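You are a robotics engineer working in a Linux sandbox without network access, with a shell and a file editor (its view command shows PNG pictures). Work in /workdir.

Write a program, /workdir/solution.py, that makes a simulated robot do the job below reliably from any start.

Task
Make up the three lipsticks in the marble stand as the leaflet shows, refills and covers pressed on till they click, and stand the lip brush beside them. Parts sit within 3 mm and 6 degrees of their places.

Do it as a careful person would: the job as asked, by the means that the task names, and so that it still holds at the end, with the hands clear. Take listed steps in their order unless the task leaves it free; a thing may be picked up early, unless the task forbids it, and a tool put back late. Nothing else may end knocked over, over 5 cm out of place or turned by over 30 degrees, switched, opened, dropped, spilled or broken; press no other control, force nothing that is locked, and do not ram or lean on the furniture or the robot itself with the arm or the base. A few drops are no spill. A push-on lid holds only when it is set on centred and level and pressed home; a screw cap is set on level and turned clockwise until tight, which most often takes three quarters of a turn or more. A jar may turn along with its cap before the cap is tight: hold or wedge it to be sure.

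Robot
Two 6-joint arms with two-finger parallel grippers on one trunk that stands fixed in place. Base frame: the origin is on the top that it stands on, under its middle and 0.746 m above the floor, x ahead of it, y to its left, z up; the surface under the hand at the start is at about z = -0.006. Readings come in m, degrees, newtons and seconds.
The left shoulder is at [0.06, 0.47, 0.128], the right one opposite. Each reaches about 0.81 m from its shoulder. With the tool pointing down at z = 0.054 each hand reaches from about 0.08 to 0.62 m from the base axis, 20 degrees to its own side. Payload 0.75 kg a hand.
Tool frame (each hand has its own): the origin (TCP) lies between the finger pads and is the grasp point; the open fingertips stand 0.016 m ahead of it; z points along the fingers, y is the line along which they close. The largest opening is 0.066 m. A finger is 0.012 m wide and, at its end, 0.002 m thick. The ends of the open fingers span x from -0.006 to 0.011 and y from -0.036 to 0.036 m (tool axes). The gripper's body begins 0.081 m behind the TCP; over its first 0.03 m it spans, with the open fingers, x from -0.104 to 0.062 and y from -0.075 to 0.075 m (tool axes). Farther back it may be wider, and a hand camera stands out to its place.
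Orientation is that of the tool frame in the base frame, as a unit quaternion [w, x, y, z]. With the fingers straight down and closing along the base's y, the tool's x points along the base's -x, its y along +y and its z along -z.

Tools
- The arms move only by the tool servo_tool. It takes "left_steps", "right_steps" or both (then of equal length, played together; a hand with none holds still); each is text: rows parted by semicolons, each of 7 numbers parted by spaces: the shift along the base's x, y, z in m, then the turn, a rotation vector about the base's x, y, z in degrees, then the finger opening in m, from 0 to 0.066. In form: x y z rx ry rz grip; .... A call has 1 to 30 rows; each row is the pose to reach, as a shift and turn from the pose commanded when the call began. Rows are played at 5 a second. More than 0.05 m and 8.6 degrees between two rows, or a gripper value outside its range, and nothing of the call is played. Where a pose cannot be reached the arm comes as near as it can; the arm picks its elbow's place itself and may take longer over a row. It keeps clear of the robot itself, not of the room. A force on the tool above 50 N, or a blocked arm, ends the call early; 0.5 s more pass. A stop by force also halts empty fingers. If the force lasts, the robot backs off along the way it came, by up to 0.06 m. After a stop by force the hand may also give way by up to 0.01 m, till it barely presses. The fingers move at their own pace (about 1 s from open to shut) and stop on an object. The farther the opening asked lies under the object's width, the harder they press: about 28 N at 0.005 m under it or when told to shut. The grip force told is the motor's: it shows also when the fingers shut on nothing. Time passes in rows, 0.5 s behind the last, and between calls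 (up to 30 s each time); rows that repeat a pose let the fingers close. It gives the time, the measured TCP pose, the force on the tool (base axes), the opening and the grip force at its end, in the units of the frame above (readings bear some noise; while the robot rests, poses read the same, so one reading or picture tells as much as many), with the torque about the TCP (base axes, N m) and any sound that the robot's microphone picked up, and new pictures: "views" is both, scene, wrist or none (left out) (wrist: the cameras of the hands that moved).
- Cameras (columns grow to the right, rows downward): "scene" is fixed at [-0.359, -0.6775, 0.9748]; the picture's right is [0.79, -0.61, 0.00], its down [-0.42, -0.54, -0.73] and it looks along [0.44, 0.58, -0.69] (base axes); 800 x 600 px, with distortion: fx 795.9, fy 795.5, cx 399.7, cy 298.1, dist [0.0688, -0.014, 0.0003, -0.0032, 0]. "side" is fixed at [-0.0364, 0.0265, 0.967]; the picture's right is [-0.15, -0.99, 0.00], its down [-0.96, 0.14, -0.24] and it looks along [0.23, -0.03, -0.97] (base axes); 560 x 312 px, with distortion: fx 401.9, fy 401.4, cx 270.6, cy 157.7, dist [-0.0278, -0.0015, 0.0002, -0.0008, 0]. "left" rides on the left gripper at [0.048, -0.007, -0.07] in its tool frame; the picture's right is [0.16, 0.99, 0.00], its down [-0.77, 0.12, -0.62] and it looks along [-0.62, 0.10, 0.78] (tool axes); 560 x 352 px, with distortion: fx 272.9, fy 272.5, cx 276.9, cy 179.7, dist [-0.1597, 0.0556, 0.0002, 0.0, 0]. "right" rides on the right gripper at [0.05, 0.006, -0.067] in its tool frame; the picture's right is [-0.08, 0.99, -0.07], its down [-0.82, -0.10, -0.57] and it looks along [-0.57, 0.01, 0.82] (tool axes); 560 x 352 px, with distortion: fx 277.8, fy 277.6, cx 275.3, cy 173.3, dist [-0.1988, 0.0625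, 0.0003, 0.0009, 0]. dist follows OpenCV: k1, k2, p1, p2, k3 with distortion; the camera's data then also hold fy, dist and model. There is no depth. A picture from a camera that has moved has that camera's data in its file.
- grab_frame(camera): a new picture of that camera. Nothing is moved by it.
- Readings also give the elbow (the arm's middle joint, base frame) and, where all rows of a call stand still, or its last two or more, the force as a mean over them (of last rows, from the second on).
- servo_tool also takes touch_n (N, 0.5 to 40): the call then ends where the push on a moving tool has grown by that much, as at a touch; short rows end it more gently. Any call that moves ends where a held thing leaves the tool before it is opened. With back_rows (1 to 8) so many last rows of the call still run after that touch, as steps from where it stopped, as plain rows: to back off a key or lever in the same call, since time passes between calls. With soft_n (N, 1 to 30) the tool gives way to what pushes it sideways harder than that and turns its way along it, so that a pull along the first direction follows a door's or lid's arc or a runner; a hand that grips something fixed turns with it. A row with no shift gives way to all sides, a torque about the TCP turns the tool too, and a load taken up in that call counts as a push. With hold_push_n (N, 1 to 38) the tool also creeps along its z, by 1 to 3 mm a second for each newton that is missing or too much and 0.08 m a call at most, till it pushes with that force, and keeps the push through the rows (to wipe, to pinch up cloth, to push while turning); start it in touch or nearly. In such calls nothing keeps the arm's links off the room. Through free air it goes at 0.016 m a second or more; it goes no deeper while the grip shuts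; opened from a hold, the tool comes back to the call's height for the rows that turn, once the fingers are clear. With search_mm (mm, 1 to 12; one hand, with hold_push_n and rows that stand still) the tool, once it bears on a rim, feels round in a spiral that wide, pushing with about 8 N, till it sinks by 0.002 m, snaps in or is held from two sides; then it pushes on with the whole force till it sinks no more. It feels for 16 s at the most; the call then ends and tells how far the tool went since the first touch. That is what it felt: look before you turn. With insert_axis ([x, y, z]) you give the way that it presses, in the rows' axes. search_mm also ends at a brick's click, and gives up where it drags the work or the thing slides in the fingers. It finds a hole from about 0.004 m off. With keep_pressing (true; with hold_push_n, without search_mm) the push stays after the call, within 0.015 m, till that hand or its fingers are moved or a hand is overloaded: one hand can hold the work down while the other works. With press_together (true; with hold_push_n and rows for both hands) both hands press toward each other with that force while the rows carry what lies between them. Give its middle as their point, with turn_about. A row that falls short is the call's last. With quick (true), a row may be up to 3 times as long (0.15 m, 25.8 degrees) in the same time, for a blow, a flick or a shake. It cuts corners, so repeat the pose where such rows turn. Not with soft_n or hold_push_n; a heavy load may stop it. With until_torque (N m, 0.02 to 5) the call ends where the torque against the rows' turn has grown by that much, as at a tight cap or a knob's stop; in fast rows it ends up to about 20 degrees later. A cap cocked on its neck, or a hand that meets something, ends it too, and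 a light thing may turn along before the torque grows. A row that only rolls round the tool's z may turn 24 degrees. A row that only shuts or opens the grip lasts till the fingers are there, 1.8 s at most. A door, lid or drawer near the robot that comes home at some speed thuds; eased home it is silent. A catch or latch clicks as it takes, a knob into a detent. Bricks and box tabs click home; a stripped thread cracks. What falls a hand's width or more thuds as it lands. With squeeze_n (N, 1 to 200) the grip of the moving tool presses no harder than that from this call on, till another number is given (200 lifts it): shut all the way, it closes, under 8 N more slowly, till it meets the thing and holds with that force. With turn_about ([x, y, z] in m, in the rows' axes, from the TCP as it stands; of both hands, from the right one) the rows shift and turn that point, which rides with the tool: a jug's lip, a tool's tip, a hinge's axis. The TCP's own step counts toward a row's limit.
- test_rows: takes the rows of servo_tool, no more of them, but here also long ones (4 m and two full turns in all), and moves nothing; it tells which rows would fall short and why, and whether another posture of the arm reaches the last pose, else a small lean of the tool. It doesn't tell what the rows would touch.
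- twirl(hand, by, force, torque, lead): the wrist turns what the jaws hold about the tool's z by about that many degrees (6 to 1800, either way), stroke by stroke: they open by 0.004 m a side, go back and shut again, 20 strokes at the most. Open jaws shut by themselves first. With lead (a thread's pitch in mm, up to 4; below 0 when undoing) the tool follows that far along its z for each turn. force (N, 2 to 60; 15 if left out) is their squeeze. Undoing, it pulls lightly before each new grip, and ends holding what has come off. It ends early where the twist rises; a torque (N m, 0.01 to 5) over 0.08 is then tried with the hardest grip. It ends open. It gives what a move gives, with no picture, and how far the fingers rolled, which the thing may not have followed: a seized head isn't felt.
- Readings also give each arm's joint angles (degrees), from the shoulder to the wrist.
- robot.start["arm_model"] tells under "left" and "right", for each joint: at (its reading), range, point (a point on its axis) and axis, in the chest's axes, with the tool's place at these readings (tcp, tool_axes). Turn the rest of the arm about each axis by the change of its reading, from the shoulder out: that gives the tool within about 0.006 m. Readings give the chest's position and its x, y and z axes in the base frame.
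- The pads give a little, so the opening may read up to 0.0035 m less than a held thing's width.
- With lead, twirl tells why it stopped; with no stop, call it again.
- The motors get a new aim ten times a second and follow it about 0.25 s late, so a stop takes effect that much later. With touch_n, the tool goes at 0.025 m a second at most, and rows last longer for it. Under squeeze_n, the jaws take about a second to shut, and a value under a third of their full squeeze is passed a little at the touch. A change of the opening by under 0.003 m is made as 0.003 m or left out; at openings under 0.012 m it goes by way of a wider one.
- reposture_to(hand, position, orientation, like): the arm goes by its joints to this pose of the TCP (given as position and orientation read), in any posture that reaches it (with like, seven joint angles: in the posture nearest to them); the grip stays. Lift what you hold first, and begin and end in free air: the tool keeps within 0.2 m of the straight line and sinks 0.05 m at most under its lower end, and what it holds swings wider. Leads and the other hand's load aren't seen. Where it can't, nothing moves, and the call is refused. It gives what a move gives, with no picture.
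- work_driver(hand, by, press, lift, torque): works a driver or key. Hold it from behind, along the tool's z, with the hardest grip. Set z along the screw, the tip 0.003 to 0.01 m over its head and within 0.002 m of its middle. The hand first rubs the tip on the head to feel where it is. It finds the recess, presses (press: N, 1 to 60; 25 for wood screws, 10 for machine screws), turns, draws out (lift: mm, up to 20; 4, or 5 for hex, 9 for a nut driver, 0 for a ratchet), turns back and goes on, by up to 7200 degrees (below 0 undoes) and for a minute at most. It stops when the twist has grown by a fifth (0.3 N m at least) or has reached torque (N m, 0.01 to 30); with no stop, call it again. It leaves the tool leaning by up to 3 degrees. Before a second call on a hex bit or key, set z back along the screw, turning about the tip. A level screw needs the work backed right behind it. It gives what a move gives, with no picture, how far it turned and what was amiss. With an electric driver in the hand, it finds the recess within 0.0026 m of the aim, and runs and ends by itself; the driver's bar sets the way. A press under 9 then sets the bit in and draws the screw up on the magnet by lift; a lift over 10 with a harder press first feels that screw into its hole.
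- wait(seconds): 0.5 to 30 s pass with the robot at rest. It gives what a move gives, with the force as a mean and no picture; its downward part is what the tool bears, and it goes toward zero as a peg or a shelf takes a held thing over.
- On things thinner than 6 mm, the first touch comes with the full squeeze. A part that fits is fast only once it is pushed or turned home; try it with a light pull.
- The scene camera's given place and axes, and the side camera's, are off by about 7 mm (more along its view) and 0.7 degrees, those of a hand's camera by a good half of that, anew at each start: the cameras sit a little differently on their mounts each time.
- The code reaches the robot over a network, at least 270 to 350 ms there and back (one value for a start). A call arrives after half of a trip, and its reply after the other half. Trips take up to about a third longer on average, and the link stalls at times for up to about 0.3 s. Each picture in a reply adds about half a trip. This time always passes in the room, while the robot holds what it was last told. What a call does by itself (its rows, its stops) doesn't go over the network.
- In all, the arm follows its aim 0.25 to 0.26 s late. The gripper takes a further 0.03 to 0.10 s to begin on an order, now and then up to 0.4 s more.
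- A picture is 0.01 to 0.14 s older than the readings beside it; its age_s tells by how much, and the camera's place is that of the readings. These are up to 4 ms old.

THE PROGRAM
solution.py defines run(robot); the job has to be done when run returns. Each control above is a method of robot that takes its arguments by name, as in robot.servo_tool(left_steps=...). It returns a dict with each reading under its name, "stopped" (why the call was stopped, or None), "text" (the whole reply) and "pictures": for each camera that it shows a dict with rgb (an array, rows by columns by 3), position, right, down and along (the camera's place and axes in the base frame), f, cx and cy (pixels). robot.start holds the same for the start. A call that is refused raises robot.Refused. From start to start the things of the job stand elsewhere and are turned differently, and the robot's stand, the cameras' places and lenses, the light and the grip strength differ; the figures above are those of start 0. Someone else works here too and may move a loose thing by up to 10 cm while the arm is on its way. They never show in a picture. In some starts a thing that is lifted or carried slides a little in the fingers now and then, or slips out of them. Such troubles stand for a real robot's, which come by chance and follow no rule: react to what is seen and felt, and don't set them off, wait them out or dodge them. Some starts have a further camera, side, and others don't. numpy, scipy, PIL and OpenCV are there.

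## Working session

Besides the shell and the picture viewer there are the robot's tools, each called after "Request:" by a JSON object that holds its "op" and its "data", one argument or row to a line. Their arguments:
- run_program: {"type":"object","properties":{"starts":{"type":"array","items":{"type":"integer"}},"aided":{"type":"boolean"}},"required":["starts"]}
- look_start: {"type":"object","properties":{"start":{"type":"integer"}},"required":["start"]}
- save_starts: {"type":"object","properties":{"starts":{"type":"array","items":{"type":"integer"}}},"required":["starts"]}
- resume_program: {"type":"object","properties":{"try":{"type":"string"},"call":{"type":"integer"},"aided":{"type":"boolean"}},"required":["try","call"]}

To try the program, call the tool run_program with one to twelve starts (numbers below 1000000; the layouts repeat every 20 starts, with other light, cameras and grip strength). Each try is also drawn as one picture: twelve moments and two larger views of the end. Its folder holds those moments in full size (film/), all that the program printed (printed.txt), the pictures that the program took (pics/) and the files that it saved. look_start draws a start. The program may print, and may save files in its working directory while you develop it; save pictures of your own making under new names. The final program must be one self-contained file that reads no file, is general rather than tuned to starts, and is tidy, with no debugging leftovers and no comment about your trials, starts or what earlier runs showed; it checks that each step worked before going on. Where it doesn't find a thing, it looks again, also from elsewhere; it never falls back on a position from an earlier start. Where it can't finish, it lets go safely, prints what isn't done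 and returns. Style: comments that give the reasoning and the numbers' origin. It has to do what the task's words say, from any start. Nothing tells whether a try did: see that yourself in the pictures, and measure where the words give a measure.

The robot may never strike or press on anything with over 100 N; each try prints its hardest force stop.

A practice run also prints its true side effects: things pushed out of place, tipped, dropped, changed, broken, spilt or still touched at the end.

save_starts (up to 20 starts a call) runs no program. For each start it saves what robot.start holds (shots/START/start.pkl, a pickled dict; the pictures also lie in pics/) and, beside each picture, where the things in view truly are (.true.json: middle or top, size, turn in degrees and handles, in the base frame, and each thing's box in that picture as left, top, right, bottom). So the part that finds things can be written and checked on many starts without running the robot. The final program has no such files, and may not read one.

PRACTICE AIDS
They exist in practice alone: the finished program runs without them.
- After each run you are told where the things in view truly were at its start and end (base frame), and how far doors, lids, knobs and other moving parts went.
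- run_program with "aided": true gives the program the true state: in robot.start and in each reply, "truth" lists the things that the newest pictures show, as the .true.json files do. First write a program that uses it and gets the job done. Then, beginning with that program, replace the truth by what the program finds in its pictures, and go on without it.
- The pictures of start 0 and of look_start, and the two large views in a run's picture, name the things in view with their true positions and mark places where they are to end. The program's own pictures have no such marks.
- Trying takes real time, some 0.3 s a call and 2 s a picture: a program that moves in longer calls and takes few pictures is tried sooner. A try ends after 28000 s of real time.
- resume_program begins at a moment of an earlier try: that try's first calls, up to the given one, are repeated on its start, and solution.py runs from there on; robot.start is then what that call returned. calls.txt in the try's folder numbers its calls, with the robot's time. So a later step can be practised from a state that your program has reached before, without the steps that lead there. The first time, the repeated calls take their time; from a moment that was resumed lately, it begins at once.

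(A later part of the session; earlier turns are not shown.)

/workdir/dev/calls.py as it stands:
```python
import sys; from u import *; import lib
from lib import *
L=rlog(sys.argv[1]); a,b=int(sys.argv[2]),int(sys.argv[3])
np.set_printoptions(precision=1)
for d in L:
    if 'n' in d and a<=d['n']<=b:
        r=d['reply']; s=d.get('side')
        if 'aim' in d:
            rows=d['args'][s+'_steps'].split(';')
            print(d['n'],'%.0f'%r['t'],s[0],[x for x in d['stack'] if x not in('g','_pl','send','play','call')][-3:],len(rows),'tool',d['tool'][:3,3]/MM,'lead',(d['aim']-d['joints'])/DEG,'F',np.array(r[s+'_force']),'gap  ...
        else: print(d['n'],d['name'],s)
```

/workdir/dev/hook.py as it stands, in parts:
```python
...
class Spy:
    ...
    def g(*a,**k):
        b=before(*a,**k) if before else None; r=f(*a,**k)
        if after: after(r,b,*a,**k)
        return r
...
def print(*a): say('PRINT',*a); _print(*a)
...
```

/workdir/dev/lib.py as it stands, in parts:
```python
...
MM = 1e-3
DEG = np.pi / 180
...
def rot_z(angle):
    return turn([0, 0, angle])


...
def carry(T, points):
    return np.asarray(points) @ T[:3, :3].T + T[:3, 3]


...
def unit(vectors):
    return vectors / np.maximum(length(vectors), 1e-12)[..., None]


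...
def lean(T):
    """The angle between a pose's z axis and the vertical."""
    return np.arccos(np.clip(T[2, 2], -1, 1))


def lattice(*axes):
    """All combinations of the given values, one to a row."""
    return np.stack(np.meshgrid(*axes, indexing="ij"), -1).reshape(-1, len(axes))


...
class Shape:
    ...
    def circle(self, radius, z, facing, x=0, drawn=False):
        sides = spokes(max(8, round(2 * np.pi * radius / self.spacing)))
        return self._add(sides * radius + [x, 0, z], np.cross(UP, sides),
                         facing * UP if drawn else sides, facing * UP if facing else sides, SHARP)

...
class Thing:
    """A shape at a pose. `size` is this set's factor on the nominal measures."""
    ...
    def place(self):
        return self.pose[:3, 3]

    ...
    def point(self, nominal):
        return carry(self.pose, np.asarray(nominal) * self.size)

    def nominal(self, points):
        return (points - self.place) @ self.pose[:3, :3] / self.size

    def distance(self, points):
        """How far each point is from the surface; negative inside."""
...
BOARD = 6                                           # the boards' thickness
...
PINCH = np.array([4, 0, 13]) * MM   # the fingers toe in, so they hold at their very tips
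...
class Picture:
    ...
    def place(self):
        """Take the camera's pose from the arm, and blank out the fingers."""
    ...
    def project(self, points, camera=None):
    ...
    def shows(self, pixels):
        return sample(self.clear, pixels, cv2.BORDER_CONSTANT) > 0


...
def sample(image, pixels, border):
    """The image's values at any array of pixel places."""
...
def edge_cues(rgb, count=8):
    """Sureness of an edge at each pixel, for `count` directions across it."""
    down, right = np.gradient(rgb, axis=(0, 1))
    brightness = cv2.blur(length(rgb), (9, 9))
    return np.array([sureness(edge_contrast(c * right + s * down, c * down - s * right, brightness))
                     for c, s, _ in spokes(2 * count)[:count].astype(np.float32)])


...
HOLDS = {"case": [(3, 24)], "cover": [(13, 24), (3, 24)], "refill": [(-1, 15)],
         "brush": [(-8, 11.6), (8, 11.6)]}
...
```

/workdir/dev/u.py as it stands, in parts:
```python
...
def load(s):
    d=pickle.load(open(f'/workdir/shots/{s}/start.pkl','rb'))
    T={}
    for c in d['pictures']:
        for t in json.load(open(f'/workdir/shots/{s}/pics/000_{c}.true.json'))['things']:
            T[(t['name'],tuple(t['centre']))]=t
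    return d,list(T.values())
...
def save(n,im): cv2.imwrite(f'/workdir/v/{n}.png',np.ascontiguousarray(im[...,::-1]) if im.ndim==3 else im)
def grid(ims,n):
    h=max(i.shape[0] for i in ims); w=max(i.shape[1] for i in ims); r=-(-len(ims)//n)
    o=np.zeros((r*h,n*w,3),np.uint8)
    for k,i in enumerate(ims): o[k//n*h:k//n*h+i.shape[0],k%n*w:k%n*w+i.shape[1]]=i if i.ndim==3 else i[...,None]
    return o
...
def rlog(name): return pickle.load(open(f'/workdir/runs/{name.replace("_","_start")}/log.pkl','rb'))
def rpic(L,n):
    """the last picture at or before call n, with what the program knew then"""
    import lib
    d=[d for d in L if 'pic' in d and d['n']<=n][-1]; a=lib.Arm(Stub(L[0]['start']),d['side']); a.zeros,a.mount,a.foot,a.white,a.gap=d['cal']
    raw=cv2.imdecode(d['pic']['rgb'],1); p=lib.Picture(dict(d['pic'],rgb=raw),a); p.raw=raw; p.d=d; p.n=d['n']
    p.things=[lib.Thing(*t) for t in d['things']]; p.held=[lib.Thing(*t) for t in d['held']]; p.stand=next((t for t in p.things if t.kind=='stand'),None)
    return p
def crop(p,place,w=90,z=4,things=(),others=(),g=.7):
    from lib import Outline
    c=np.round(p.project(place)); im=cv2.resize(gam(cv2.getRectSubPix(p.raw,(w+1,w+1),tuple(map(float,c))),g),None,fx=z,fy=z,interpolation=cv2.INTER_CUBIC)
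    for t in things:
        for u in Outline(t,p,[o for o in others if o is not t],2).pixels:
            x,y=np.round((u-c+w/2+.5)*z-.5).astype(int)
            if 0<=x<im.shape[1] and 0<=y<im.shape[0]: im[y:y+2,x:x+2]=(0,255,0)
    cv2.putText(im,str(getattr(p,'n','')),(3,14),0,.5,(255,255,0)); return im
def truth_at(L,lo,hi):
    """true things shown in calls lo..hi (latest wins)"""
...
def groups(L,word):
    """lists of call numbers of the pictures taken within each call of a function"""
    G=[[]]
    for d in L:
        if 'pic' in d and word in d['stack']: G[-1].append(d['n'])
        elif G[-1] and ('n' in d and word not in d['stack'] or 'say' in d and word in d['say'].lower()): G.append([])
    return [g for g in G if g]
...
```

```bash
cd /workdir/dev && export OMP_NUM_THREADS=1 OPENBLAS_NUM_THREADS=1 && python calls.py 013_15 716 734; sed -n 100,111p ../runs/013_start15/say.txt | cut -c1-200; python calls.py 013_16 582 594; cat > t36.py <<'E'
from u import *
import lib
ims=[]
for run,ns,kind,near in (('013_16',(602,629,634),'cover',None),('013_19',(742,746,750),'cover',[.131,-.109]),('013_2',(290,293,296),'refill',[.372,-.031])):
  L=rlog(run)
  for n in ns:
    p=rpic(L,n); nr=near or (p.d['tools']['left'][0][:2,3] if n==602 else [.242,.177])
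    part=min([t for t in p.things if t.kind==kind],key=lambda t:np.linalg.norm(t.place[:2]-nr))
    ims.append(crop(p,part.place,160,2,[part]))
    print(run,p.n,part.place,[(t['centre'],t['yaw'],t['tilt']) for t in p.d['reply']['truth'] if t['name'].endswith(kind) and np.linalg.norm(t['centre']-part.place)<.12])
save('a',grid(ims,3))
E
python t36.py
```

```text
716 1520 l ['come_down', 'travel', 'follow'] 20 tool [265.4  63.4 138.7] lead [ 0.2 -0.  -0.8  0.4  0.3 -0.3] F [-0.8  4.4  0.3] gap 17.4   
717 1525 l ['come_down', 'travel', 'follow'] 20 tool [238.2  19.  151.2] lead [ 0.3 -0.1 -1.  -0.2  0.4  0.3] F [-2.6  6.5 -1.5] gap 17.4   
718 1527 l ['come_down', 'travel', 'follow'] 2 tool [238.1  18.9 151.4] lead [ 0.3 -0.1 -1.  -0.1  0.3  0.3] F [-2.1  6.  -2. ] gap 17.4   
719 1528 l ['reach', 'come_down', 'follow'] 2 tool [238.8  17.1 145.7] lead [ 0.3 -0.  -0.2 -0.1  0.   0.2] F [-0.8 -1.   2.6] gap 17.4   
720 grab_frame left
721 1530 l ['reach', 'settle', 'creep'] 6 tool [239.5  17.5 127. ] lead [ 0.3 -0.2 -0.1 -0.2 -0.2  0.1] F [ 0.2 -0.8  2.6] gap 17.4   
722 1532 l ['reach', 'settle', 'creep'] 7 tool [239.8  16.4 103.7] lead [ 0.2 -0.5  0.5  0.  -0.6  0.1] F [ 1.3 -1.8  5.7] gap 17.4   
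723 1540 l ['set_in', 'press_from_above', 'set_fingers'] 8 tool [239.5  16.2 103.7] lead [ 0.2 -0.5  0.5  0.  -0.6  0.1] F [-0.5 -0.6  9.3] gap 13.9   
724 1541 l ['set_in', 'press_from_above', 'creep'] 4 tool [239.4  15.  103.6] lead [ 0.2 -0.   0.4 -0.  -0.4  0.1] F [-0.5  1.6  5.6] gap 0.0   
725 1542 l ['press_home', 'press_home', 'press'] 1 tool [239.2  15.2 103.2] lead [ 0.1  0.3  0.5  0.  -0.2  0.1] F [ 2.  -2.6 15.3] gap 0.0   
726 1544 l ['press_home', 'press_home', 'press'] 1 tool [238.9  15.8 103.2] lead [ 0.1  0.8  0.6  0.1 -0.3  0.1] F [ 0.  -1.7 17.7] gap 0.0   
727 1544 l ['press_home', 'press_home', 'press'] 1 tool [238.2  16.1 101.9] lead [ 0.2  1.1  0.6  0.  -0.2  0.1] F [-0.2 -2.  19.3] gap 0.0 snap  
728 1546 l ['draw_off', 'relax', 'press'] 4 tool [238.4  16.1 102.2] lead [ 0.2 -1.  -0.2 -0.1 -0.2 -0. ] F [-0.5  0.   4.7] gap 0.0   
729 1548 l ['press_from_above', 'draw_off', 'set_fingers'] 2 tool [237.9  16.8 103.7] lead [ 0.2 -0.9 -0.1 -0.  -0.6 -0. ] F [-0.8  1.7  4.9] gap 15.7   
730 1549 l ['press_from_above', 'draw_off', 'creep'] 4 tool [237.8  17.  108.7] lead [ 0.2 -2.  -0.3 -0.  -0.4  0.1] F [-0.3  0.5 -2.9] gap 16.0   
731 1551 l ['draw_off', 'rise', 'follow'] 3 tool [237.5  18.1 119.6] lead [-0.  -1.5 -0.9 -0.   0.2 -0. ] F [ 0.4  0.6 -1.7] gap 16.0   
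732 1556 l ['park', 'travel', 'follow'] 20 tool [353.5 380.7 283.3] lead [ 0.4 -0.8 -0.1 -0.1  0.2  0. ] F [ 3.7 -1.6  1.3] gap 16.0   
733 1558 l ['park', 'travel', 'follow'] 8 tool [298.2 467.7 305.4] lead [ 0.4 -0.6  0.1  0.  -0.   0. ] F [ 3.  -0.1  1.1] gap 16.0   
734 1563 r ['come_down', 'travel', 'follow'] 18 tool [ 329.9 -145.6   97.4] lead [ 0.1 -0.3  0.3  0.3 -0.7 -0.1] F [-0.4 -1.   1.1] gap 34.6   
[681 1464s]  sink True [-0.2 0.8 28.5]F-2 [0.7 0.5 24.1]F2 [0.3 -0.4 19.9]F1 [-0.3 0.4 14.1]F2 [-0.1 -0.4 8.9]F0 [0.6 0.2 4.8]F2 [-1.3 0.1 0.6]F2
[684 1465s]  gauge 0.75 [0.3 -0.1 0.1 -0.1 -0.0 0.7] rel [-17.9 1.0 55.1] t0 true [-17.9 0.9 54.9] y1 t0
[690 1475s]  sink False [0.6 -0.4 10.7]F-1 [-0.4 2.1 8.9]F3 [0.0 2.2 8.7]F6 [-0.2 2.3 8.7]F5 P[-0.2 1.8 8.4]F12
[693 1477s]  gauge 0.71 [-0.2 -0.2 -0.7 0.2 -0.6 0.5] rel [-18.8 0.4 55.6] t0 true [-19.5 -0.5 54.9] y1 t1
[698 1486s]  sink False [-0.0 0.6 10.6]F0 [-0.7 1.4 8.3]F2 [-0.6 2.1 8.2]F4 [-0.2 2.2 8.2]F5 P[-0.0 1.7 7.9]F12
[701 1487s]  gauge 0.72 [0.4 0.2 0.4 0.1 0.4 0.3] rel [-17.8 -0.5 55.3] t0 true [-17.3 -1.3 54.9] y0 t1
[706 1496s]  sink True [-0.1 0.2 11.2]F2 [0.1 0.1 7.7]F3 [0.4 1.7 7.7]F3 [0.5 1.8 7.7]F6 P[-0.2 -1.8 1.2]F9
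[712 1502s]  DONE True true [-18.0 -0.6 41.2] y0 t0 stand [-0.8 -1.0 0.1]
[720 1528s]  look 0.56 [-0.3 -1.1 -0.3 0.0 0.0 -0.4]
[727 1544s] SOUND heard snap
[727 1544s]  press True gap 0.0 [0.0 0.0 0.0]F6 P[-0.2 0.2 -0.4]F16 P[-0.5 0.8 -0.4]F18 P[-1.2 1.1 -1.7]F19
[733 1558s] PLAN teal cover direct right c8.0 lean 20 70 w23
582 1328 l ['come_down', 'travel', 'follow'] 20 tool [222.8   8.6 160.6] lead [ 0.1 -0.1 -0.9  0.1  0.1 -0. ] F [-2.3  6.7 -2.3] gap 18.4   
583 1329 l ['come_down', 'travel', 'follow'] 1 tool [222.8   8.5 160.6] lead [ 0.1 -0.1 -0.9  0.1  0.1 -0. ] F [-2.1  6.2 -2.2] gap 18.4   
584 1330 l ['reach', 'come_down', 'follow'] 2 tool [223.7   6.  155.9] lead [ 0.1 -0.2  0.1  0.1 -0.3  0.1] F [ 0.6 -1.3  1.9] gap 18.4   
585 grab_frame left
586 1333 l ['reach', 'settle', 'creep'] 6 tool [222.6   7.8 136.5] lead [ 0.  -0.  -0.1  0.  -0.1  0.1] F [ 1.  -1.7  2.1] gap 18.4   
587 1335 l ['reach', 'settle', 'creep'] 7 tool [223.4   7.3 112.2] lead [ 0.  -0.3  0.4  0.1 -0.5  0.2] F [-0.4 -1.2  2.7] gap 18.6   
588 1338 l ['set_in', 'press_from_above', 'set_fingers'] 8 tool [224.3   7.3 112.3] lead [ 0.  -0.3  0.4 -0.1 -0.4  0.3] F [-0.7  0.6  3.5] gap 0.7   
589 1340 l ['set_in', 'press_from_above', 'creep'] 4 tool [225.3   5.9 111.8] lead [ 0.  -0.   0.4 -0.1 -0.1  0.2] F [ 1.9 -4.1  8.8] gap 0.5   
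590 1341 l ['press_home', 'press_home', 'press'] 1 tool [225.7   5.9 111.5] lead [ 0.   0.4  0.5 -0.1  0.1  0.1] F [ 0.7 -0.6 10.5] gap 0.5   
591 1342 l ['press_home', 'press_home', 'press'] 1 tool [225.6   6.2 111.1] lead [ 0.   0.8  0.7 -0.   0.1  0.1] F [ 1.9 -1.1 12.8] gap 0.5   
592 1344 l ['press_home', 'press_home', 'press'] 1 tool [224.8   6.6 110.6] lead [0.1 1.1 0.9 0.1 0.  0.1] F [ 0.  -0.4 18.1] gap 0.7 snap  
593 1345 l ['draw_off', 'relax', 'press'] 4 tool [224.7   6.8 110.8] lead [ 0.  -0.9 -0.2 -0.  -0.2  0.1] F [-0.4  0.2  5.4] gap 0.7   
594 1347 l ['press_from_above', 'draw_off', 'set_fingers'] 2 tool [225.1   6.8 111.8] lead [-0.  -0.8 -0.1  0.  -0.4  0.1] F [-0.8  1.1 -1.9] gap 16.8   
013_16 602 [ 0.2523 -0.1055  0.0116] [([0.258, -0.103, 0.012], 91.0, 99)]
013_16 629 [0.2418 0.177  0.0129] [([0.244, 0.179, 0.014], -144.0, 90)]
013_16 634 [0.2423 0.1771 0.0138] [([0.297, 0.192, 0.014], 72.0, 90)]
013_19 741 [ 0.1308 -0.1094  0.007 ] [([0.128, -0.106, 0.008], 89.0, 97)]
013_19 746 [ 0.1308 -0.1094  0.007 ] [([0.128, -0.106, 0.008], 89.0, 97)]
013_19 750 [ 0.131  -0.1092  0.007 ] [([0.079, -0.062, 0.003], -19.0, 90)]
013_2 290 [ 0.3723 -0.0309  0.0013] [([0.404, 0.056, 0.002], -8.0, 90), ([0.442, 0.0, 0.026], -132.0, 0), ([0.434, -0.045, 0.026], -77.0, 0)]
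013_2 293 [ 0.3723 -0.0309  0.0013] [([0.404, 0.056, 0.002], -8.0, 90), ([0.442, 0.0, 0.026], -132.0, 0), ([0.434, -0.045, 0.026], -77.0, 0)]
013_2 296 [ 0.3723 -0.0309  0.0013] [([0.404, 0.056, 0.002], -8.0, 90), ([0.442, 0.0, 0.026], -132.0, 0), ([0.434, -0.045, 0.026], -77.0, 0)]
```

View /workdir/v/a.png

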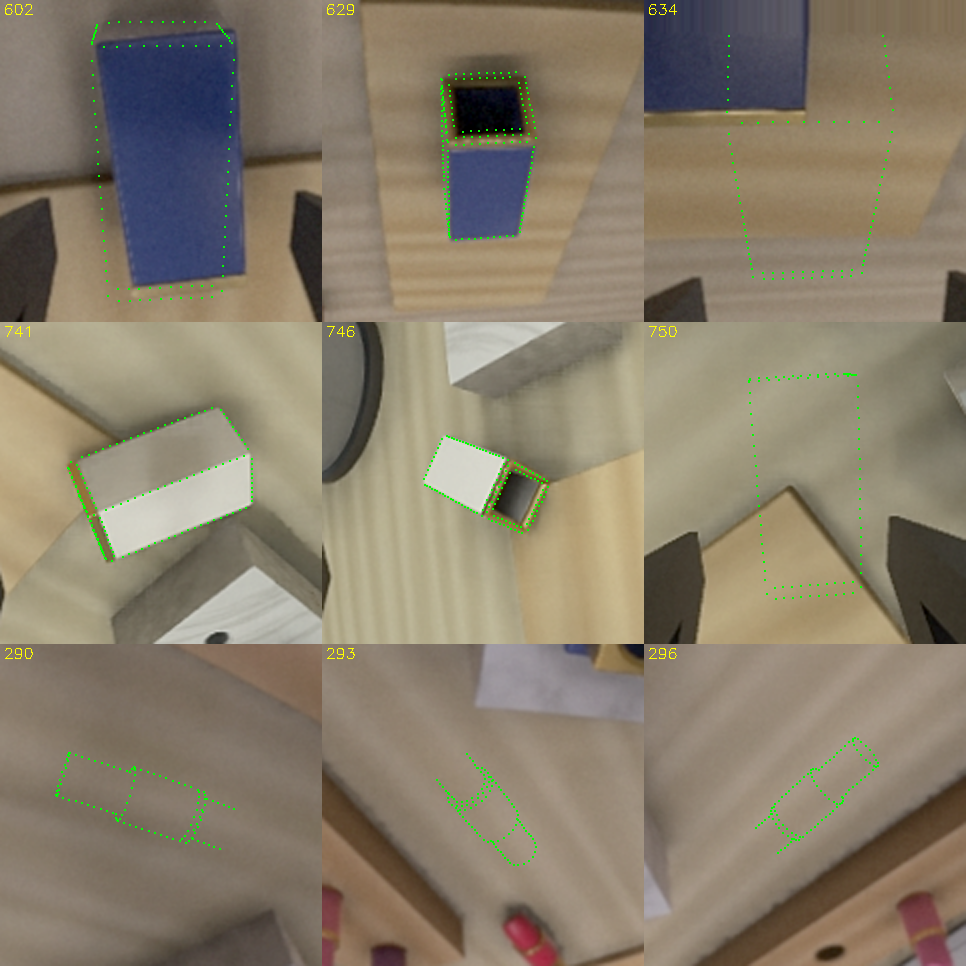

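```bash
cd /workdir/dev && export OMP_NUM_THREADS=1 OPENBLAS_NUM_THREADS=1 && cat > t37.py <<'E'
from u import *
import lib,glob,sys
from lib import *
out={}
for f in sorted(glob.glob('../runs/01[23]_start*')):
    L=pickle.load(open(f+'/log.pkl','rb')); last=None
    for d in L:
        if 'pic' in d: last=d
        if 'stack' in d and 'set_fingers' in d['stack'] and 'pick_up' in d['stack'] and 'tool' in d:
            pinch=carry(d['tool'],PINCH); ts=[Thing(*t) for t in last['things'] if t[0] in HOLDS]
            t=min(ts,key=lambda t:t.distance(pinch))
            if abs(lean(t.pose)-np.pi/2)<.5:
                loc=t.nominal(pinch); ax=t.point([0,0,loc[2]])
                out.setdefault(t.kind,[]).append((round((pinch-ax)[2]/MM,1),int(d['reply'][d['side']+'_force'][2]),int(180-lean(d['tool'])/DEG)))
for k,v in out.items(): print(k,sorted(v))
E
python t37.py | sed 's/np.float64//g'
```

```text
refill [((-2.5), 1, 0), ((-2.5), 6, 0), ((-2.3), 0, 30), ((-2.2), 4, 0), ((-2.1), 1, 0), ((-2.1), 2, 50), ((-1.6), 0, 30), ((-1.6), 0, 39), ((-1.4), 2, 10), ((-1.3), 1, 47), ((-1.3), 4, 10), ((-1.2), 1, 49), ((-1.2), 2, 49), ((-1.1), 0, 0), ((-1.1), 1, 49), ((-1.1), 2, 12), ((-1.1), 4, 49), ((-1.0), 3, 50), ((-1.0), 6, 50), ((-0.9), 1, 11), ((-0.9), 1, 50), ((-0.9), 2, 40), ((-0.9), 4, 39), ((-0.8), 2, 49), ((-0.8), 5, 49), ((-0.7), 2, 30), ((-0.7), 2, 49), ((-0.7), 5, 50), ((-0.6), 0, 29), ((-0.6), 1, 50), ((-0.6), 2, 12), ((-0.6), 2, 50), ((-0.6), 3, 50), ((-0.5), 0, 40), ((-0.5), 2, 49), ((-0.5), 6, 24), ((-0.4), 0, 50), ((-0.4), 3, 0), ((-0.3), 1, 0), ((-0.3), 3, 40), ((-0.2), 1, 40), ((-0.2), 1, 49), ((-0.2), 2, 49), ((-0.1), -1, 0), ((-0.1), 0, 0), ((-0.1), 0, 49), ((-0.1), 6, 24), ((-0.0), 2, 0), ((0.1), 1, 0), ((0.1), 2, 9), ((0.1), 3, 23), ((0.2), 1, 39), ((0.3), 0,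 0), ((0.3), 4, 24), ((0.6), 0, 32), ((0.8), 0, 26), ((1.0), 2, 30), ((1.1), 0, 0), ((1.1), 0, 49), ((1.6), 0, 0), ((9.6), 21, 27)]
cover [((-3.7), 1, 39), ((-2.8), 1, 50), ((-2.7), 2, 49), ((-2.7), 3, 39), ((-2.6), 2, 0), ((-2.5), 0, 40), ((-2.5), 3, 38), ((-2.5), 7, 0), ((-2.4), 0, 40), ((-2.3), 1, 39), ((-2.3), 2, 19), ((-2.2), 2, 0), ((-2.1), 1, 40), ((-2.1), 3, 40), ((-2.0), 0, 20), ((-1.9), 1, 39), ((-1.9), 1, 39), ((-1.8), 1, 0), ((-1.7), 2, 39), ((-1.7), 2, 44), ((-1.6), 1, 39), ((-1.6), 1, 40), ((-1.5), 0, 39), ((-1.5), 0, 40), ((-1.5), 1, 40), ((-1.5), 2, 0), ((-1.5), 3, 40), ((-1.4), 0, 13), ((-1.4), 1, 40), ((-1.3), 1, 29), ((-1.3), 2, 40), ((-1.3), 4, 29), ((-1.3), 5, 6), ((-1.2), 1, 40), ((-1.2), 2, 39), ((-1.1), 1, 30), ((-1.1), 1, 39), ((-1.1), 2, 0), ((-1.0), 0, 7), ((-1.0), 3, 19), ((-0.9), 2, 49), ((-0.8), 0, 0), ((-0.8), 1, 40), ((-0.8), 2, 9), ((-0.7), 0, 40), ((-0.7), 1, 50), ((-0.7), 2, 49), ((-0.7), 2, 52), ((-0.6), 1, 10), ((-0.6), 3, 0), ((-0.6), 3, 20), ((-0.5), 1, 41), ((-0.5), 2, 40), ((-0.4), 0, 39), ((-0.2), 0, 39), ((-0.2), 1, 40), ((-0.1), 0, 40), ((-0.1), 0, 50), ((-0.1), 3, 40), ((-0.0), 1, 40), ((0.1), 0, 39), ((0.3), 0, 29), ((0.3), 2, 51), ((0.5), 0, 0), ((0.5), 1, 30), ((0.7), 0, 39), ((0.9), 0, 40), ((1.2), 0, 8), ((1.3), 0, 39), ((1.7), 0, 40), ((2.5), 0, 50), ((2.7), 0, 40)]
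brush [((0.1), 9, 23)]
case [((-1.7), 2, 49), ((-1.3), 2, 49), ((-1.2), 2, 0)]
```

```bash
cd /workdir/dev && export OMP_NUM_THREADS=1 OPENBLAS_NUM_THREADS=1 && cat ed.py && python t28.py > /tmp/t28_old.txt 2>&1; cat t28.py; tail -25 /tmp/t28_old.txt | cut -c1-220
```

```text
import glob
def rep(prefix,old,new,count=1):
    f,=glob.glob(f'/workdir/src/{prefix}*') if prefix[0].isdigit() else [f'/workdir/dev/{prefix}']; s=open(f).read()
    assert s.count(old)>=1 and (count!=1 or s.count(old)==1),(f,s.count(old),old[:70]); open(f,'w').write(s.replace(old,new))
def block(prefix,start,end,new):
    """replace from the text `start` up to (not including) `end`; end None = to the file's end"""
    f,=glob.glob(f'/workdir/src/{prefix}*') if prefix[0].isdigit() else [f'/workdir/dev/{prefix}']; s=open(f).read()
    assert s.count(start)==1,(f,s.count(start),start); a=s.index(start); b=len(s) if end is None else s.index(end,a+1); open(f,'w').write(s[:a]+new+s[b:])
from u import *
from lib import *
import time
from multiprocessing import Pool
SEAT={'case':5,'refill':28.5,'cover':36,'brush':33}
def one(s):
    room=true_room(s); o=f'{s}'; n={}; t0=time.time()
    for p in list(room.loose):
        if p.kind=='refill' and lean(p.pose)>1: p.pose=p.pose@pose(axes=rot_x(np.pi))
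        i=n[p.kind]=n.get(p.kind,-1)+1
        rel=pose(np.array([BRUSH_HOLE if p.kind=='brush' else POCKETS[(1,0,2)[i]],0,SEAT[p.kind]])*MM*p.size); goal=room.stand.pose@rel
        d=lambda pl,p:'%s%.0f/%.0f c%.1f'%(pl.arm.side[0],180-lean(p.pose@pl.grip)/DEG,np.sign(pl.grip[2,0])*(180-lean(pl.goal@pl.grip)/DEG),pl.cost)
        try:
            pl,direct=choose_plan(room,p,goal)
            if pl.cost>3 or not direct: o+=' |'+p.kind[:2]+' '+d(pl,p)
            if not direct: p.pose=pl.goal; pl,direct=choose_plan(room,p,goal); o+=' > '+d(pl,p)+('' if direct else '!!')
        except Trouble: o+=' |'+p.kind+' NONE'
        room.loose.remove(p); room.seated.append(p.at(shifted(rel,-UP*.005*(p.kind=='case'))))
    return o+' %.0fs'%(time.time()-t0)
with Pool(2) as p:
    for o in p.imap(one,range(20)): print(o)
0 |re r0/-0 c3.4 > r50/40 c5.7 |co r5/-0 c1.2 > r40/-50 c3.9 |co r40/50 c5.3 |co r0/-0 c1.2 > r50/40 c4.1 16s
1 |re l10/-10 c7.5 > l50/40 c5.7 |re r0/0 c2.1 > r50/40 c5.6 |re l26/-10 c8.3 > l50/40 c5.7 |co r40/-50 c6.0 |co r40/-50 c5.1 |co r40/50 c4.7 19s
2 |re r30/60 c7.6 |re r10/-10 c3.3 |co r40/50 c6.2 |co r52/50 c5.0 |co r30/60 c5.9 5s
3 |ca l0/-0 c1.5 > l50/40 c6.3 |re r0/0 c1.6 > r50/40 c5.7 |co r40/50 c4.2 |co r40/50 c7.3 |co r40/50 c4.9 11s
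4 |re l40/-50 c6.5 |re l0/-0 c1.8 > l50/40 c6.0 |co r30/60 c5.6 |co r20/-70 c7.8 |co r20/-70 c7.3 10s
5 |co r0/-0 c1.3 > r40/50 c4.3 |co r50/40 c5.0 |co r40/50 c4.9 9s
6 |re l30/-60 c7.9 |co l40/50 c4.9 |co r7/0 c1.2 > l40/50 c5.3 |co r40/50 c4.7 8s
7 |re l10/-10 c5.5 > l50/40 c5.7 |re r40/50 c6.9 |re l24/0 c5.7 > l50/40 c5.7 |co r0/-0 c1.6 > r40/50 c4.1 |co r30/60 c5.4 |co l40/50 c5.5 15s
8 |re r10/-10 c2.8 > r50/40 c5.8 |co l34/50 c6.1 |co r40/50 c5.0 |co r0/-0 c1.1 > r40/50 c4.7 13s
9 |co r40/50 c5.0 |co r40/50 c5.8 |co r40/50 c3.9 6s
10 |re l0/0 c2.5 > l50/40 c5.9 |re l40/50 c12.6 |co r20/-70 c8.1 |co r30/60 c5.2 |co r2/10 c2.0 > l40/50 c5.2 16s
11 |re r0/0 c2.2 > r50/40 c6.0 |co r40/50 c4.1 |co r40/50 c5.5 |co r40/-50 c4.3 11s
12 |ca l40/-50 c6.2 |re r20/20 c2.5 > r40/-50 c5.5 |re l50/40 c6.2 |co r0/-0 c1.0 > r40/50 c3.9 |co r20/-70 c7.1 |co r30/60 c7.6 12s
13 |co r0/0 c1.5 > r40/50 c4.1 |co r48/50 c5.4 8s
14 |re l40/50 c9.7 |re r24/-0 c8.3 > r40/-50 c5.7 |co r40/50 c4.7 |co r0/-0 c1.1 > r40/-50 c4.8 |co r40/50 c4.1 17s
15 |re l0/-0 c1.6 > l50/40 c6.2 |co r0/0 c1.1 > r40/-50 c4.2 |co r1/10 c1.2 > l40/50 c5.0 |co r0/-0 c1.4 > r50/40 c4.4 17s
16 |re l30/60 c7.4 |co r30/60 c5.2 |co r43/-40 c3.5 |co l8/0 c2.3 > l40/-50 c4.1 8s
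17 |re r0/0 c4.3 > r40/-50 c5.6 |re l12/-0 c6.1 > l50/40 c5.8 |re r12/0 c8.5 > r40/-50 c5.6 |co r30/60 c7.1 |co r30/60 c7.2 |co l40/50 c5.0 19s
18 |ca l0/-0 c1.3 > l50/40 c5.8 |re l0/-0 c1.9 > l50/40 c6.0 |re l0/0 c1.8 > l50/40 c6.0 |co r40/50 c4.1 |co l40/50 c5.6 |co r7/0 c1.5 > r40/-50 c4.1 19s
19 |re l0/0 c1.5 > l50/40 c6.3 |co r40/50 c5.2 |co l7/0 c1.9 > l40/50 c4.4 |co r40/-50 c5.4 12s
```

```bash
cd /workdir && cat src/40_pictures.py src/45_fitting.py src/50_stand.py; cd dev; python - <<'E'
from u import *
for s in range(0,40,3):
    d,T=load(s); st=[t for t in T if t['name'].endswith('stand')][0]; k=st['size'][0]/.17
    print(s,'%.3f'%k,[(t['name'],np.round(np.array(t['size'])/k*1000,1).tolist()) for t in T if 'board' in t['name']], sorted({t['name'] for t in T if not t['name'].endswith(('board','stand','rack','case','cover','refill','brush','leaflet'))}))
E
```

```text
# ---------------------------------------------------------------------------
# Pictures
# ---------------------------------------------------------------------------

class Picture:
    """One picture. That of a hand camera keeps the joint angles it was taken
    at, so that its pose improves with the arm's calibration."""

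    def __init__(self, data, arm=None):
        self.rgb = cv2.GaussianBlur(data["rgb"].astype(np.float32), (0, 0), 0.7)
        self.focal = np.array([data["f"], data.get("fy", data["f"])])
        self.centre = np.array([data["cx"], data["cy"]])
        self.distortion = data.get("dist", np.zeros(5))
        self.camera = told_camera(data)
        self.arm = arm
        self.clear = np.ones(self.rgb.shape[:2], np.uint8)
        if arm:
            self.joints = backward(shifted(self.camera @ inverse(arm.told_mount), -arm.shoulder))
            self.gap = arm.gap
            self.place()

    def place(self):
        """Take the camera's pose from the arm, and blank out the fingers."""
        tool = self.arm.tool_at(self.joints)
        self.camera = tool @ self.arm.mount
        self.clear[:] = 1
        for side in (-1, 1):
            self.blank_finger(tool, self.gap, side)
        return self

    def blank_finger(self, tool, gap, side):
        self.clear[self.covered_by(carry(tool, (FINGER + [0, gap / 2, 0]) * [1, side, 1]))] = 0

    def covered_by(self, points):
        """The pixels within 4 px of the hull of these points, as far as they lie ahead."""
        mask = np.zeros(self.rgb.shape[:2], np.uint8)
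        ahead = points[(points - self.eye) @ self.camera[:3, 2] > -15 * MM]
        if len(ahead):
            cv2.fillConvexPoly(mask, cv2.convexHull(self.project(ahead).astype(np.int32)), 1)
        return cv2.dilate(mask, np.ones((9, 9))) > 0

    @property
    def eye(self):
        return self.camera[:3, 3]

    @property
    def white(self):
        return self.arm.white

    def project(self, points, camera=None):
        local = carry(inverse(self.camera if camera is None else camera), points)
        depth = np.maximum(local[..., 2], MM)
        x, y = local[..., 0] / depth, local[..., 1] / depth
        k1, k2, p1, p2, k3 = self.distortion
        # The lens polynomial holds within the picture only (its corners are at r2 < 3).
        r2 = np.minimum(x * x + y * y, 3)
        gain = 1 + r2 * (k1 + r2 * (k2 + r2 * k3)) + 2 * np.clip(p1 * y + p2 * x, -0.1, 0.1)
        return np.stack([x * gain + p2 * r2, y * gain + p1 * r2], -1) * self.focal + self.centre

    def colours(self, pixels):
        return sample(self.rgb, pixels, cv2.BORDER_REPLICATE)

    def shows(self, pixels):
        return sample(self.clear, pixels, cv2.BORDER_CONSTANT) > 0


def told_camera(data):
    axes = Rotation.from_matrix(np.c_[data["right"], data["down"], data["along"]])
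    return pose(data["position"], axes.as_matrix())


def sample(image, pixels, border):
    """The image's values at any array of pixel places."""
    flat = np.clip(pixels, -9, 9999).astype(np.float32).reshape(-1, 2)
    padded = np.pad(flat, ((0, 512 - len(flat) % 512), (0, 0))).reshape(-1, 512, 2)
    values = cv2.remap(image, padded, None, cv2.INTER_LINEAR, borderMode=border)
    return values.reshape(-1, *image.shape[2:])[:len(flat)].reshape(
        pixels.shape[:-1] + image.shape[2:])


def tint(shades):
    """Red and blue against green, as logarithms: the same in light and in shadow."""
    red, green, blue = np.moveaxis(np.log(shades + 0.04), -1, 0)
    return red - green, blue - green


def ramp(value, zero, one):
    return np.clip((value - zero) / (one - zero), 0, 1)


def whiteness(shades):
    return ramp(np.hypot(*tint(shades)), 0.14, 0.05) * ramp(shades[..., 1], 0.25, 0.4)


def paint_likeness(shades):
    """From 0 to 1 for lacquer, wax, gold and black. Shades are relative to the
    marble. Wood has a little more red than green, and less blue."""
    red, blue = tint(shades)
    lit = ramp(shades.max(-1), 0.08, 0.14)
    cool = ramp(np.maximum(blue - 2 * red, -2 * red), 0.08, 0.2) * lit
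    wax = ramp(red + 1.2 * blue, 0.2, 0.35) * ramp(red - 0.4 * blue, 0, 0.08) * lit
    return np.array([np.maximum(cool, whiteness(shades)), wax, ramp(blue, -0.1, -0.3) * (1 - wax),
                     ramp(shades.max(-1), 0.4, 0.2) * (1 - wax)])


# ---------------------------------------------------------------------------
# Fitting a shape's edges to pictures
# ---------------------------------------------------------------------------

STEP = 0.5          # px between the samples across an edge
GOOD_BLOCK = 0.45   # a well fitted block matches 0.5 to 0.75
GOOD_PART = 0.3     # a part 0.35 (white on pale wood) to 0.8; bare wood or an empty hole below 0.25


class Outline:
    """A thing's edge points in one picture, and the contrast across each of
    them, up to `reach` pixels to either side."""

    def __init__(self, thing, picture, others, reach, pivot=None):
        self.thing, self.picture, self.others = thing, picture, others
        nominal, directions, sorts = thing.marks_seen_from(picture.eye, others)
        pixels = picture.project(thing.point(nominal))
        shown = picture.shows(pixels)
        seen, painted = shown & (sorts <= SHARP), shown & (sorts > SHARP)
        self.shades, self.paints = picture.colours(pixels[painted]) / picture.white, sorts[painted]
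        self.nominal, self.pixels = nominal[seen], pixels[seen]
        points = thing.point(self.nominal)
        slopes = (picture.project(points[:, None] + 1e-5 * np.eye(3)) - self.pixels[:, None]) / 1e-5
        along = np.einsum("nk,nkj->nj", directions[seen], slopes)
        self.across = unit(along[:, ::-1] * [1, -1])
        per_shift = np.einsum("nkj,nj->nk", slopes, self.across)
        # Pixels that each point moves across its edge for a twist about the pivot.
        self.rates = np.c_[per_shift, np.cross(points - (thing.place if pivot is None else pivot), per_shift)]
        offsets = np.arange(-reach - STEP, reach + 1.5 * STEP, STEP)
        crossing = self.pixels[:, None] + self.across[:, None] * offsets[:, None]
        one, two = (picture.colours(crossing + side * unit(along)[:, None]) for side in (-0.75, 0.75))
        colours = (one + two) / 2
        self.contrast = edge_contrast(colours[:, 2:] - colours[:, :-2], (two - one)[:, 1:-1] / 1.5,
                                      length(colours).mean(1, keepdims=True))

    def shades_beside(self):
        """Shades 2 mm outside the outline, where no known thing accounts for them."""
        eye, points = self.picture.eye, self.thing.point(self.nominal)
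        aside = 2 * MM * unit(self.rates[:, :3])
        points = np.r_[points + aside, points - aside]
        for thing in (self.thing, *self.others):
            points = points[~thing.hides(eye, 3 * points - 2 * eye, MM)]
        pixels = self.picture.project(points)
        return self.picture.colours(pixels[self.picture.shows(pixels)]) / self.picture.white


def edge_contrast(across, along, brightness):
    """How much more the colour changes across a line than along it. 1 is just
    above grain and wood stripes: per pixel, 2 grey levels and 3 % of the brightness."""
    return np.maximum(length(across) - length(along), 0) / (2 + 0.03 * brightness)


def sureness(contrast):
    """From 0 to 1, so that one glaring edge cannot outvote several plain ones."""
    return contrast ** 2 / (1 + contrast ** 2)


def nearest_edges(contrast, expected, tolerance):
    """For each point, the offset (px) of the likeliest edge, and its sureness."""
    offsets = (np.arange(contrast.shape[1]) - contrast.shape[1] // 2)[1:-1] * STEP
    before, here, after = contrast[:, :-2], contrast[:, 1:-1], contrast[:, 2:]
    likely = ((here > before) & (here >= after)) * sureness(here) * np.exp(
        -0.5 * ((offsets - expected[:, None]) / tolerance) ** 2)
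    best = np.arange(len(here)), likely.argmax(1)
    bend = np.maximum(2 * here[best] - before[best] - after[best], 1e-6)
    fine = np.clip((after[best] - before[best]) / (2 * bend), -0.5, 0.5)
    return offsets[best[1]] + STEP * fine, likely[best]


def search_edges(contrast, rates, start):
    """The step (in units of the doubt) that lays most points on edges. Random
    trials close in on it, so a nearer but wrong edge does not catch the fit."""
    chance = np.random.default_rng(0)
    rows, middle = np.arange(len(rates)), contrast.shape[1] // 2
    best = np.zeros(rates.shape[1])
    for width in (1, 0.6, 0.35, 0.2, 0.1):
        blur = max(0.7, 0.25 * width * np.median(length(rates))) / STEP
        support = gaussian_filter1d(maximum_filter1d(sureness(contrast), round(blur) | 1), blur)
        trials = best + np.r_[[0 * best], chance.normal(0, width, (300, len(best)))]
        columns = np.clip(np.rint(trials @ rates.T / STEP).astype(int) + middle, 0, 2 * middle)
        scores = support[rows, columns].mean(1) - 0.002 * ((start + trials) ** 2).sum(1)
        best = trials[scores.argmax()]
    return best


def fit(thing, pictures, doubt, others=(), searches=1, riders=()):
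    """The thing moved to where its edges match the pictures best; its `match` tells how
    well. Each column of `doubt` is a twist by which it may be off. The edges of
    `riders`, whose poses are in the thing's frame, count as its own."""
    amounts = np.zeros(doubt.shape[1])
    for stage in range(searches + 2):
        found = thing.at(nudged(thing.pose, doubt @ amounts))
        group = [found] + [rider.at(found.pose @ rider.pose) for rider in riders]
        outlines = [Outline(one, picture, [*others, *(t for t in group if t is not one)],
                            24 if stage < searches else 4, found.place)
                    for one in group for picture in pictures]
        if sum(len(o.pixels) for o in outlines) < 8:
            return found
        rates = np.concatenate([o.rates for o in outlines]) @ doubt
        contrast = np.concatenate([o.contrast for o in outlines])
        if stage < searches:
            amounts += search_edges(contrast, rates, amounts)
            continue
        # Points of one edge err together, so each counts as if it were 1 px unsure.
        step = 0 * amounts
        for tolerance in (1.5, 1.2, 0.9, 0.9):
            offsets, weights = nearest_edges(contrast, rates @ step, tolerance)
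            weighted = rates.T * weights
            step = np.linalg.solve(weighted @ rates + np.eye(len(step)), weighted @ offsets - amounts)
        amounts += step
    found = thing.at(nudged(thing.pose, doubt @ amounts))
    found.edge_match = found.match = weights.mean()
    rate_paint(found, outlines[:len(pictures)])
    return found


def rate_paint(thing, outlines):
    """Note the thing's shade, and count into its match whether its paints are
    where they belong, and not just outside its outline."""
    shades = np.concatenate([o.shades for o in outlines])
    paints = np.concatenate([o.paints for o in outlines])
    if not len(paints):
        return
    agreement = paint_likeness(shades)[paints - LACQUER, np.arange(len(paints))].mean()
    if paints.min() <= WAX:
        thing.shade = np.median(shades[paints == paints.min()], axis=0)
        beside = np.concatenate([o.shades_beside() for o in outlines])
        agreement -= 2 * paint_likeness(beside)[paints.min() - LACQUER].sum() / (len(beside) + 9)
    thing.match += (0.5 if thing.kind == "refill" else 0.25) * (agreement - thing.match)


def doubt_of(level=0.0, height=0.0, tilt=0.0, yaw=0.0):
    """Doubts in mm and degrees, as `fit` takes them."""
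    spread = np.array([level * MM, level * MM, height * MM, tilt * DEG, tilt * DEG, yaw * DEG])
    return np.diag(spread)[:, spread > 0]


def best_of(things):
    return max(things, key=lambda thing: thing.match, default=None)


# ---------------------------------------------------------------------------
# Finding the stand and the rack
# ---------------------------------------------------------------------------

def top_face(kind, x, y):
    """Whether these points (mm) lie on a block's top and not in its holes."""
    if kind == "rack":
        half, holes = RACK_HALF, [np.hypot(x - at, y) < 7 for at in RACK_HOLES]
    else:
        half, holes = STAND_HALF, [np.maximum(abs(x - at), abs(y)) < 13 for at in POCKETS]
        holes.append(np.hypot(x - BRUSH_HOLE, y) < 6)
    return (abs(x) < half[0]) & (abs(y) < half[1]) & ~np.any(holes, axis=0)


def spot_block(kind, pictures, top, sizes):
    """Where the pictures look most like a block whose top is at height `top`.

    They are laid onto that plane and searched for a face that is brighter than
    its holes and than its shaded sides. Marble stands out from wood in blue."""
    cell = 2 * MM
    xs, ys = np.arange(-0.1, 0.7, cell), np.arange(-0.45, 0.45, cell)
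    inflow = np.zeros((len(xs), len(ys)), np.float32)
    for picture in pictures:
        pixels = picture.project(lattice(xs, ys, [top])).reshape(len(xs), len(ys), 2)
        light = np.log(picture.colours(pixels)[..., 2 if kind == "stand" else 0] + 20)
        slope = np.stack(np.gradient(cv2.GaussianBlur(light, (0, 0), 1)), -1)
        slope *= (picture.shows(pixels) / (length(slope) + 0.06))[..., None]
        # Summed over a face, this is how much of its border brightens inward.
        inflow -= np.gradient(slope[..., 0], axis=0) + np.gradient(slope[..., 1], axis=1)
    span = np.arange(-52, 53) * cell
    best = (-np.inf,)
    for size, yaw in itertools.product(sizes, np.arange(0, 360, 4) * DEG):
        x, y, _ = (lattice(span, span, [0]) @ rot_z(yaw) / (size * MM)).T
        face = top_face(kind, x, y).reshape(len(span), -1).astype(np.float32)
        scores = cv2.matchTemplate(inflow, face, cv2.TM_CCORR)
        i, j = np.unravel_index(scores.argmax(), scores.shape)
        best = max(best, (scores[i, j] / size, xs[i] - span[0], ys[j] - span[0], yaw, size))
    _, x, y, yaw, size = best
    return Thing(kind, pose([x, y, top], rot_z(yaw)), size)


def spot_stand(picture, top, sizes):
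    """The stand as one uncalibrated picture has it. Its two ends look much
    alike, so it is fitted both ways round."""
    rough = spot_block("stand", [picture], top, sizes)
    ways = rough, rough.at(rough.pose @ pose(axes=rot_z(np.pi)))
    return best_of(fit(way, [picture], stand_doubt(way, picture), searches=2) for way in ways)


def stand_doubt(stand, picture):
    """A single picture fixes the line of sight, but less so the distance and tilt."""
    return np.c_[doubt_of(1.5, 1.5, 2.5, 2), np.r_[8 * MM * unit(stand.place - picture.eye), 0, 0, 0]]


def marble_colour(stand, picture):
    """What white looks like to this camera."""
    pixels = picture.project(stand.point(lattice(np.arange(-80, 81, 5), [-28, -21, 21, 28], [0]) * MM))
    return np.median(picture.colours(pixels)[picture.shows(pixels)], axis=0)
0 1.018 [('case board', [83.5, 223.1, 5.9]), ('cover board', [83.5, 223.1, 5.9])] []
3 1.047 [('case board', [77.4, 207.2, 5.7]), ('cover board', [77.4, 207.2, 5.7])] []
6 0.971 [('cover board', [78.3, 230.8, 6.2]), ('case board', [78.3, 230.8, 6.2])] []
9 1.018 [('cover board', [77.6, 199.5, 5.9]), ('case board', [77.6, 199.5, 5.9])] []
12 1.065 [('case board', [74.2, 195.4, 5.6]), ('cover board', [74.2, 195.4, 5.6])] []
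15 0.947 [('cover board', [89.8, 239.7, 6.3]), ('case board', [89.8, 239.7, 6.3])] []
18 0.988 [('case board', [83.0, 196.3, 6.1]), ('cover board', [83.0, 196.3, 6.1])] []
21 1.076 [('case board', [79.0, 181.1, 5.6]), ('cover board', [79.0, 181.1, 5.6])] []
24 0.965 [('cover board', [89.1, 218.7, 6.2]), ('case board', [89.1, 218.7, 6.2])] []
27 1.024 [('cover board', [83.0, 191.5, 5.9]), ('case board', [83.0, 191.5, 5.9])] []
30 1.018 [('case board', [75.7, 215.2, 5.9]), ('cover board', [75.7, 215.2, 5.9])] []
33 1.041 [('case board', [74.9, 209.4, 5.8]), ('cover board', [74.9, 209.4, 5.8])] []
36 1.035 [('cover board', [80.2, 187.4, 5.8]), ('case board', [80.2, 187.4, 5.8])] []
39 0.929 [('case board', [81.8, 221.6, 6.5]), ('cover board', [81.8, 221.6, 6.5])] []
```

```bash
cd /workdir/dev && export OMP_NUM_THREADS=1 OPENBLAS_NUM_THREADS=1 && cat > t38.py <<'E'
from u import *
import lib,glob,sys
from lib import *
from multiprocessing import Pool
def one(run):
    L=rlog(run); g=groups(L,'survey')[0][:16]
    after=[d for d in L if 'pic' in d and d['n']>g[-1] and 'survey' not in d['stack']][0]
    cal={}
    for d in L:
        if 'pic' in d and d['n']>=after['n']: cal.setdefault(d['side'],d['cal'])
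    P=[rpic(L,n) for n in g]
    for p in P:
        p.arm.zeros,p.arm.mount,p.arm.foot=cal.get(p.d['side'],p.d['cal'])[:3]; p.place()
    table=after['table']; things=[Thing(*t) for t in after['things']]
    xs,ys=np.arange(.08,.5,.002),np.arange(-.34,.34,.002); ground=lattice(xs,ys,[table+BOARD*MM])
    votes=np.zeros(len(ground)); n=votes+0
    for p in P:
        px=p.project(ground); seen=p.shows(px)&(unit(p.eye-ground)[:,2]>.45)
        votes+=seen*sample(edge_cues(p.rgb,4).max(0),px,cv2.BORDER_REPLICATE); n+=seen
    E=(votes/np.maximum(n,1)).reshape(len(xs),-1)
    im=np.repeat(np.clip(E*500,0,255).astype(np.uint8)[...,None],3,2).copy()
    for t in truth_at(L,g[0],g[-1]):
        if 'board' in t['name']:
            for c in lattice([-.5,.5],[-.5,.5],[0])*t['size']@rot_z(t['yaw']*DEG).T+t['centre']:
                cv2.circle(im,(int((c[1]-ys[0])/.002),int((c[0]-xs[0])/.002)),2,(255,0,0),-1)
    return im
runs=['013_%d'%s for s in (2,7,10,11,13,15,16,19,21,37)]+['012_%d'%s for s in (0,1,4,6,8,9,12,14,17,18)]
with Pool(2) as p: ims=p.map(one,runs)
save('a',grid(ims,4))
E
python t38.py
```

```text
(no output)
```

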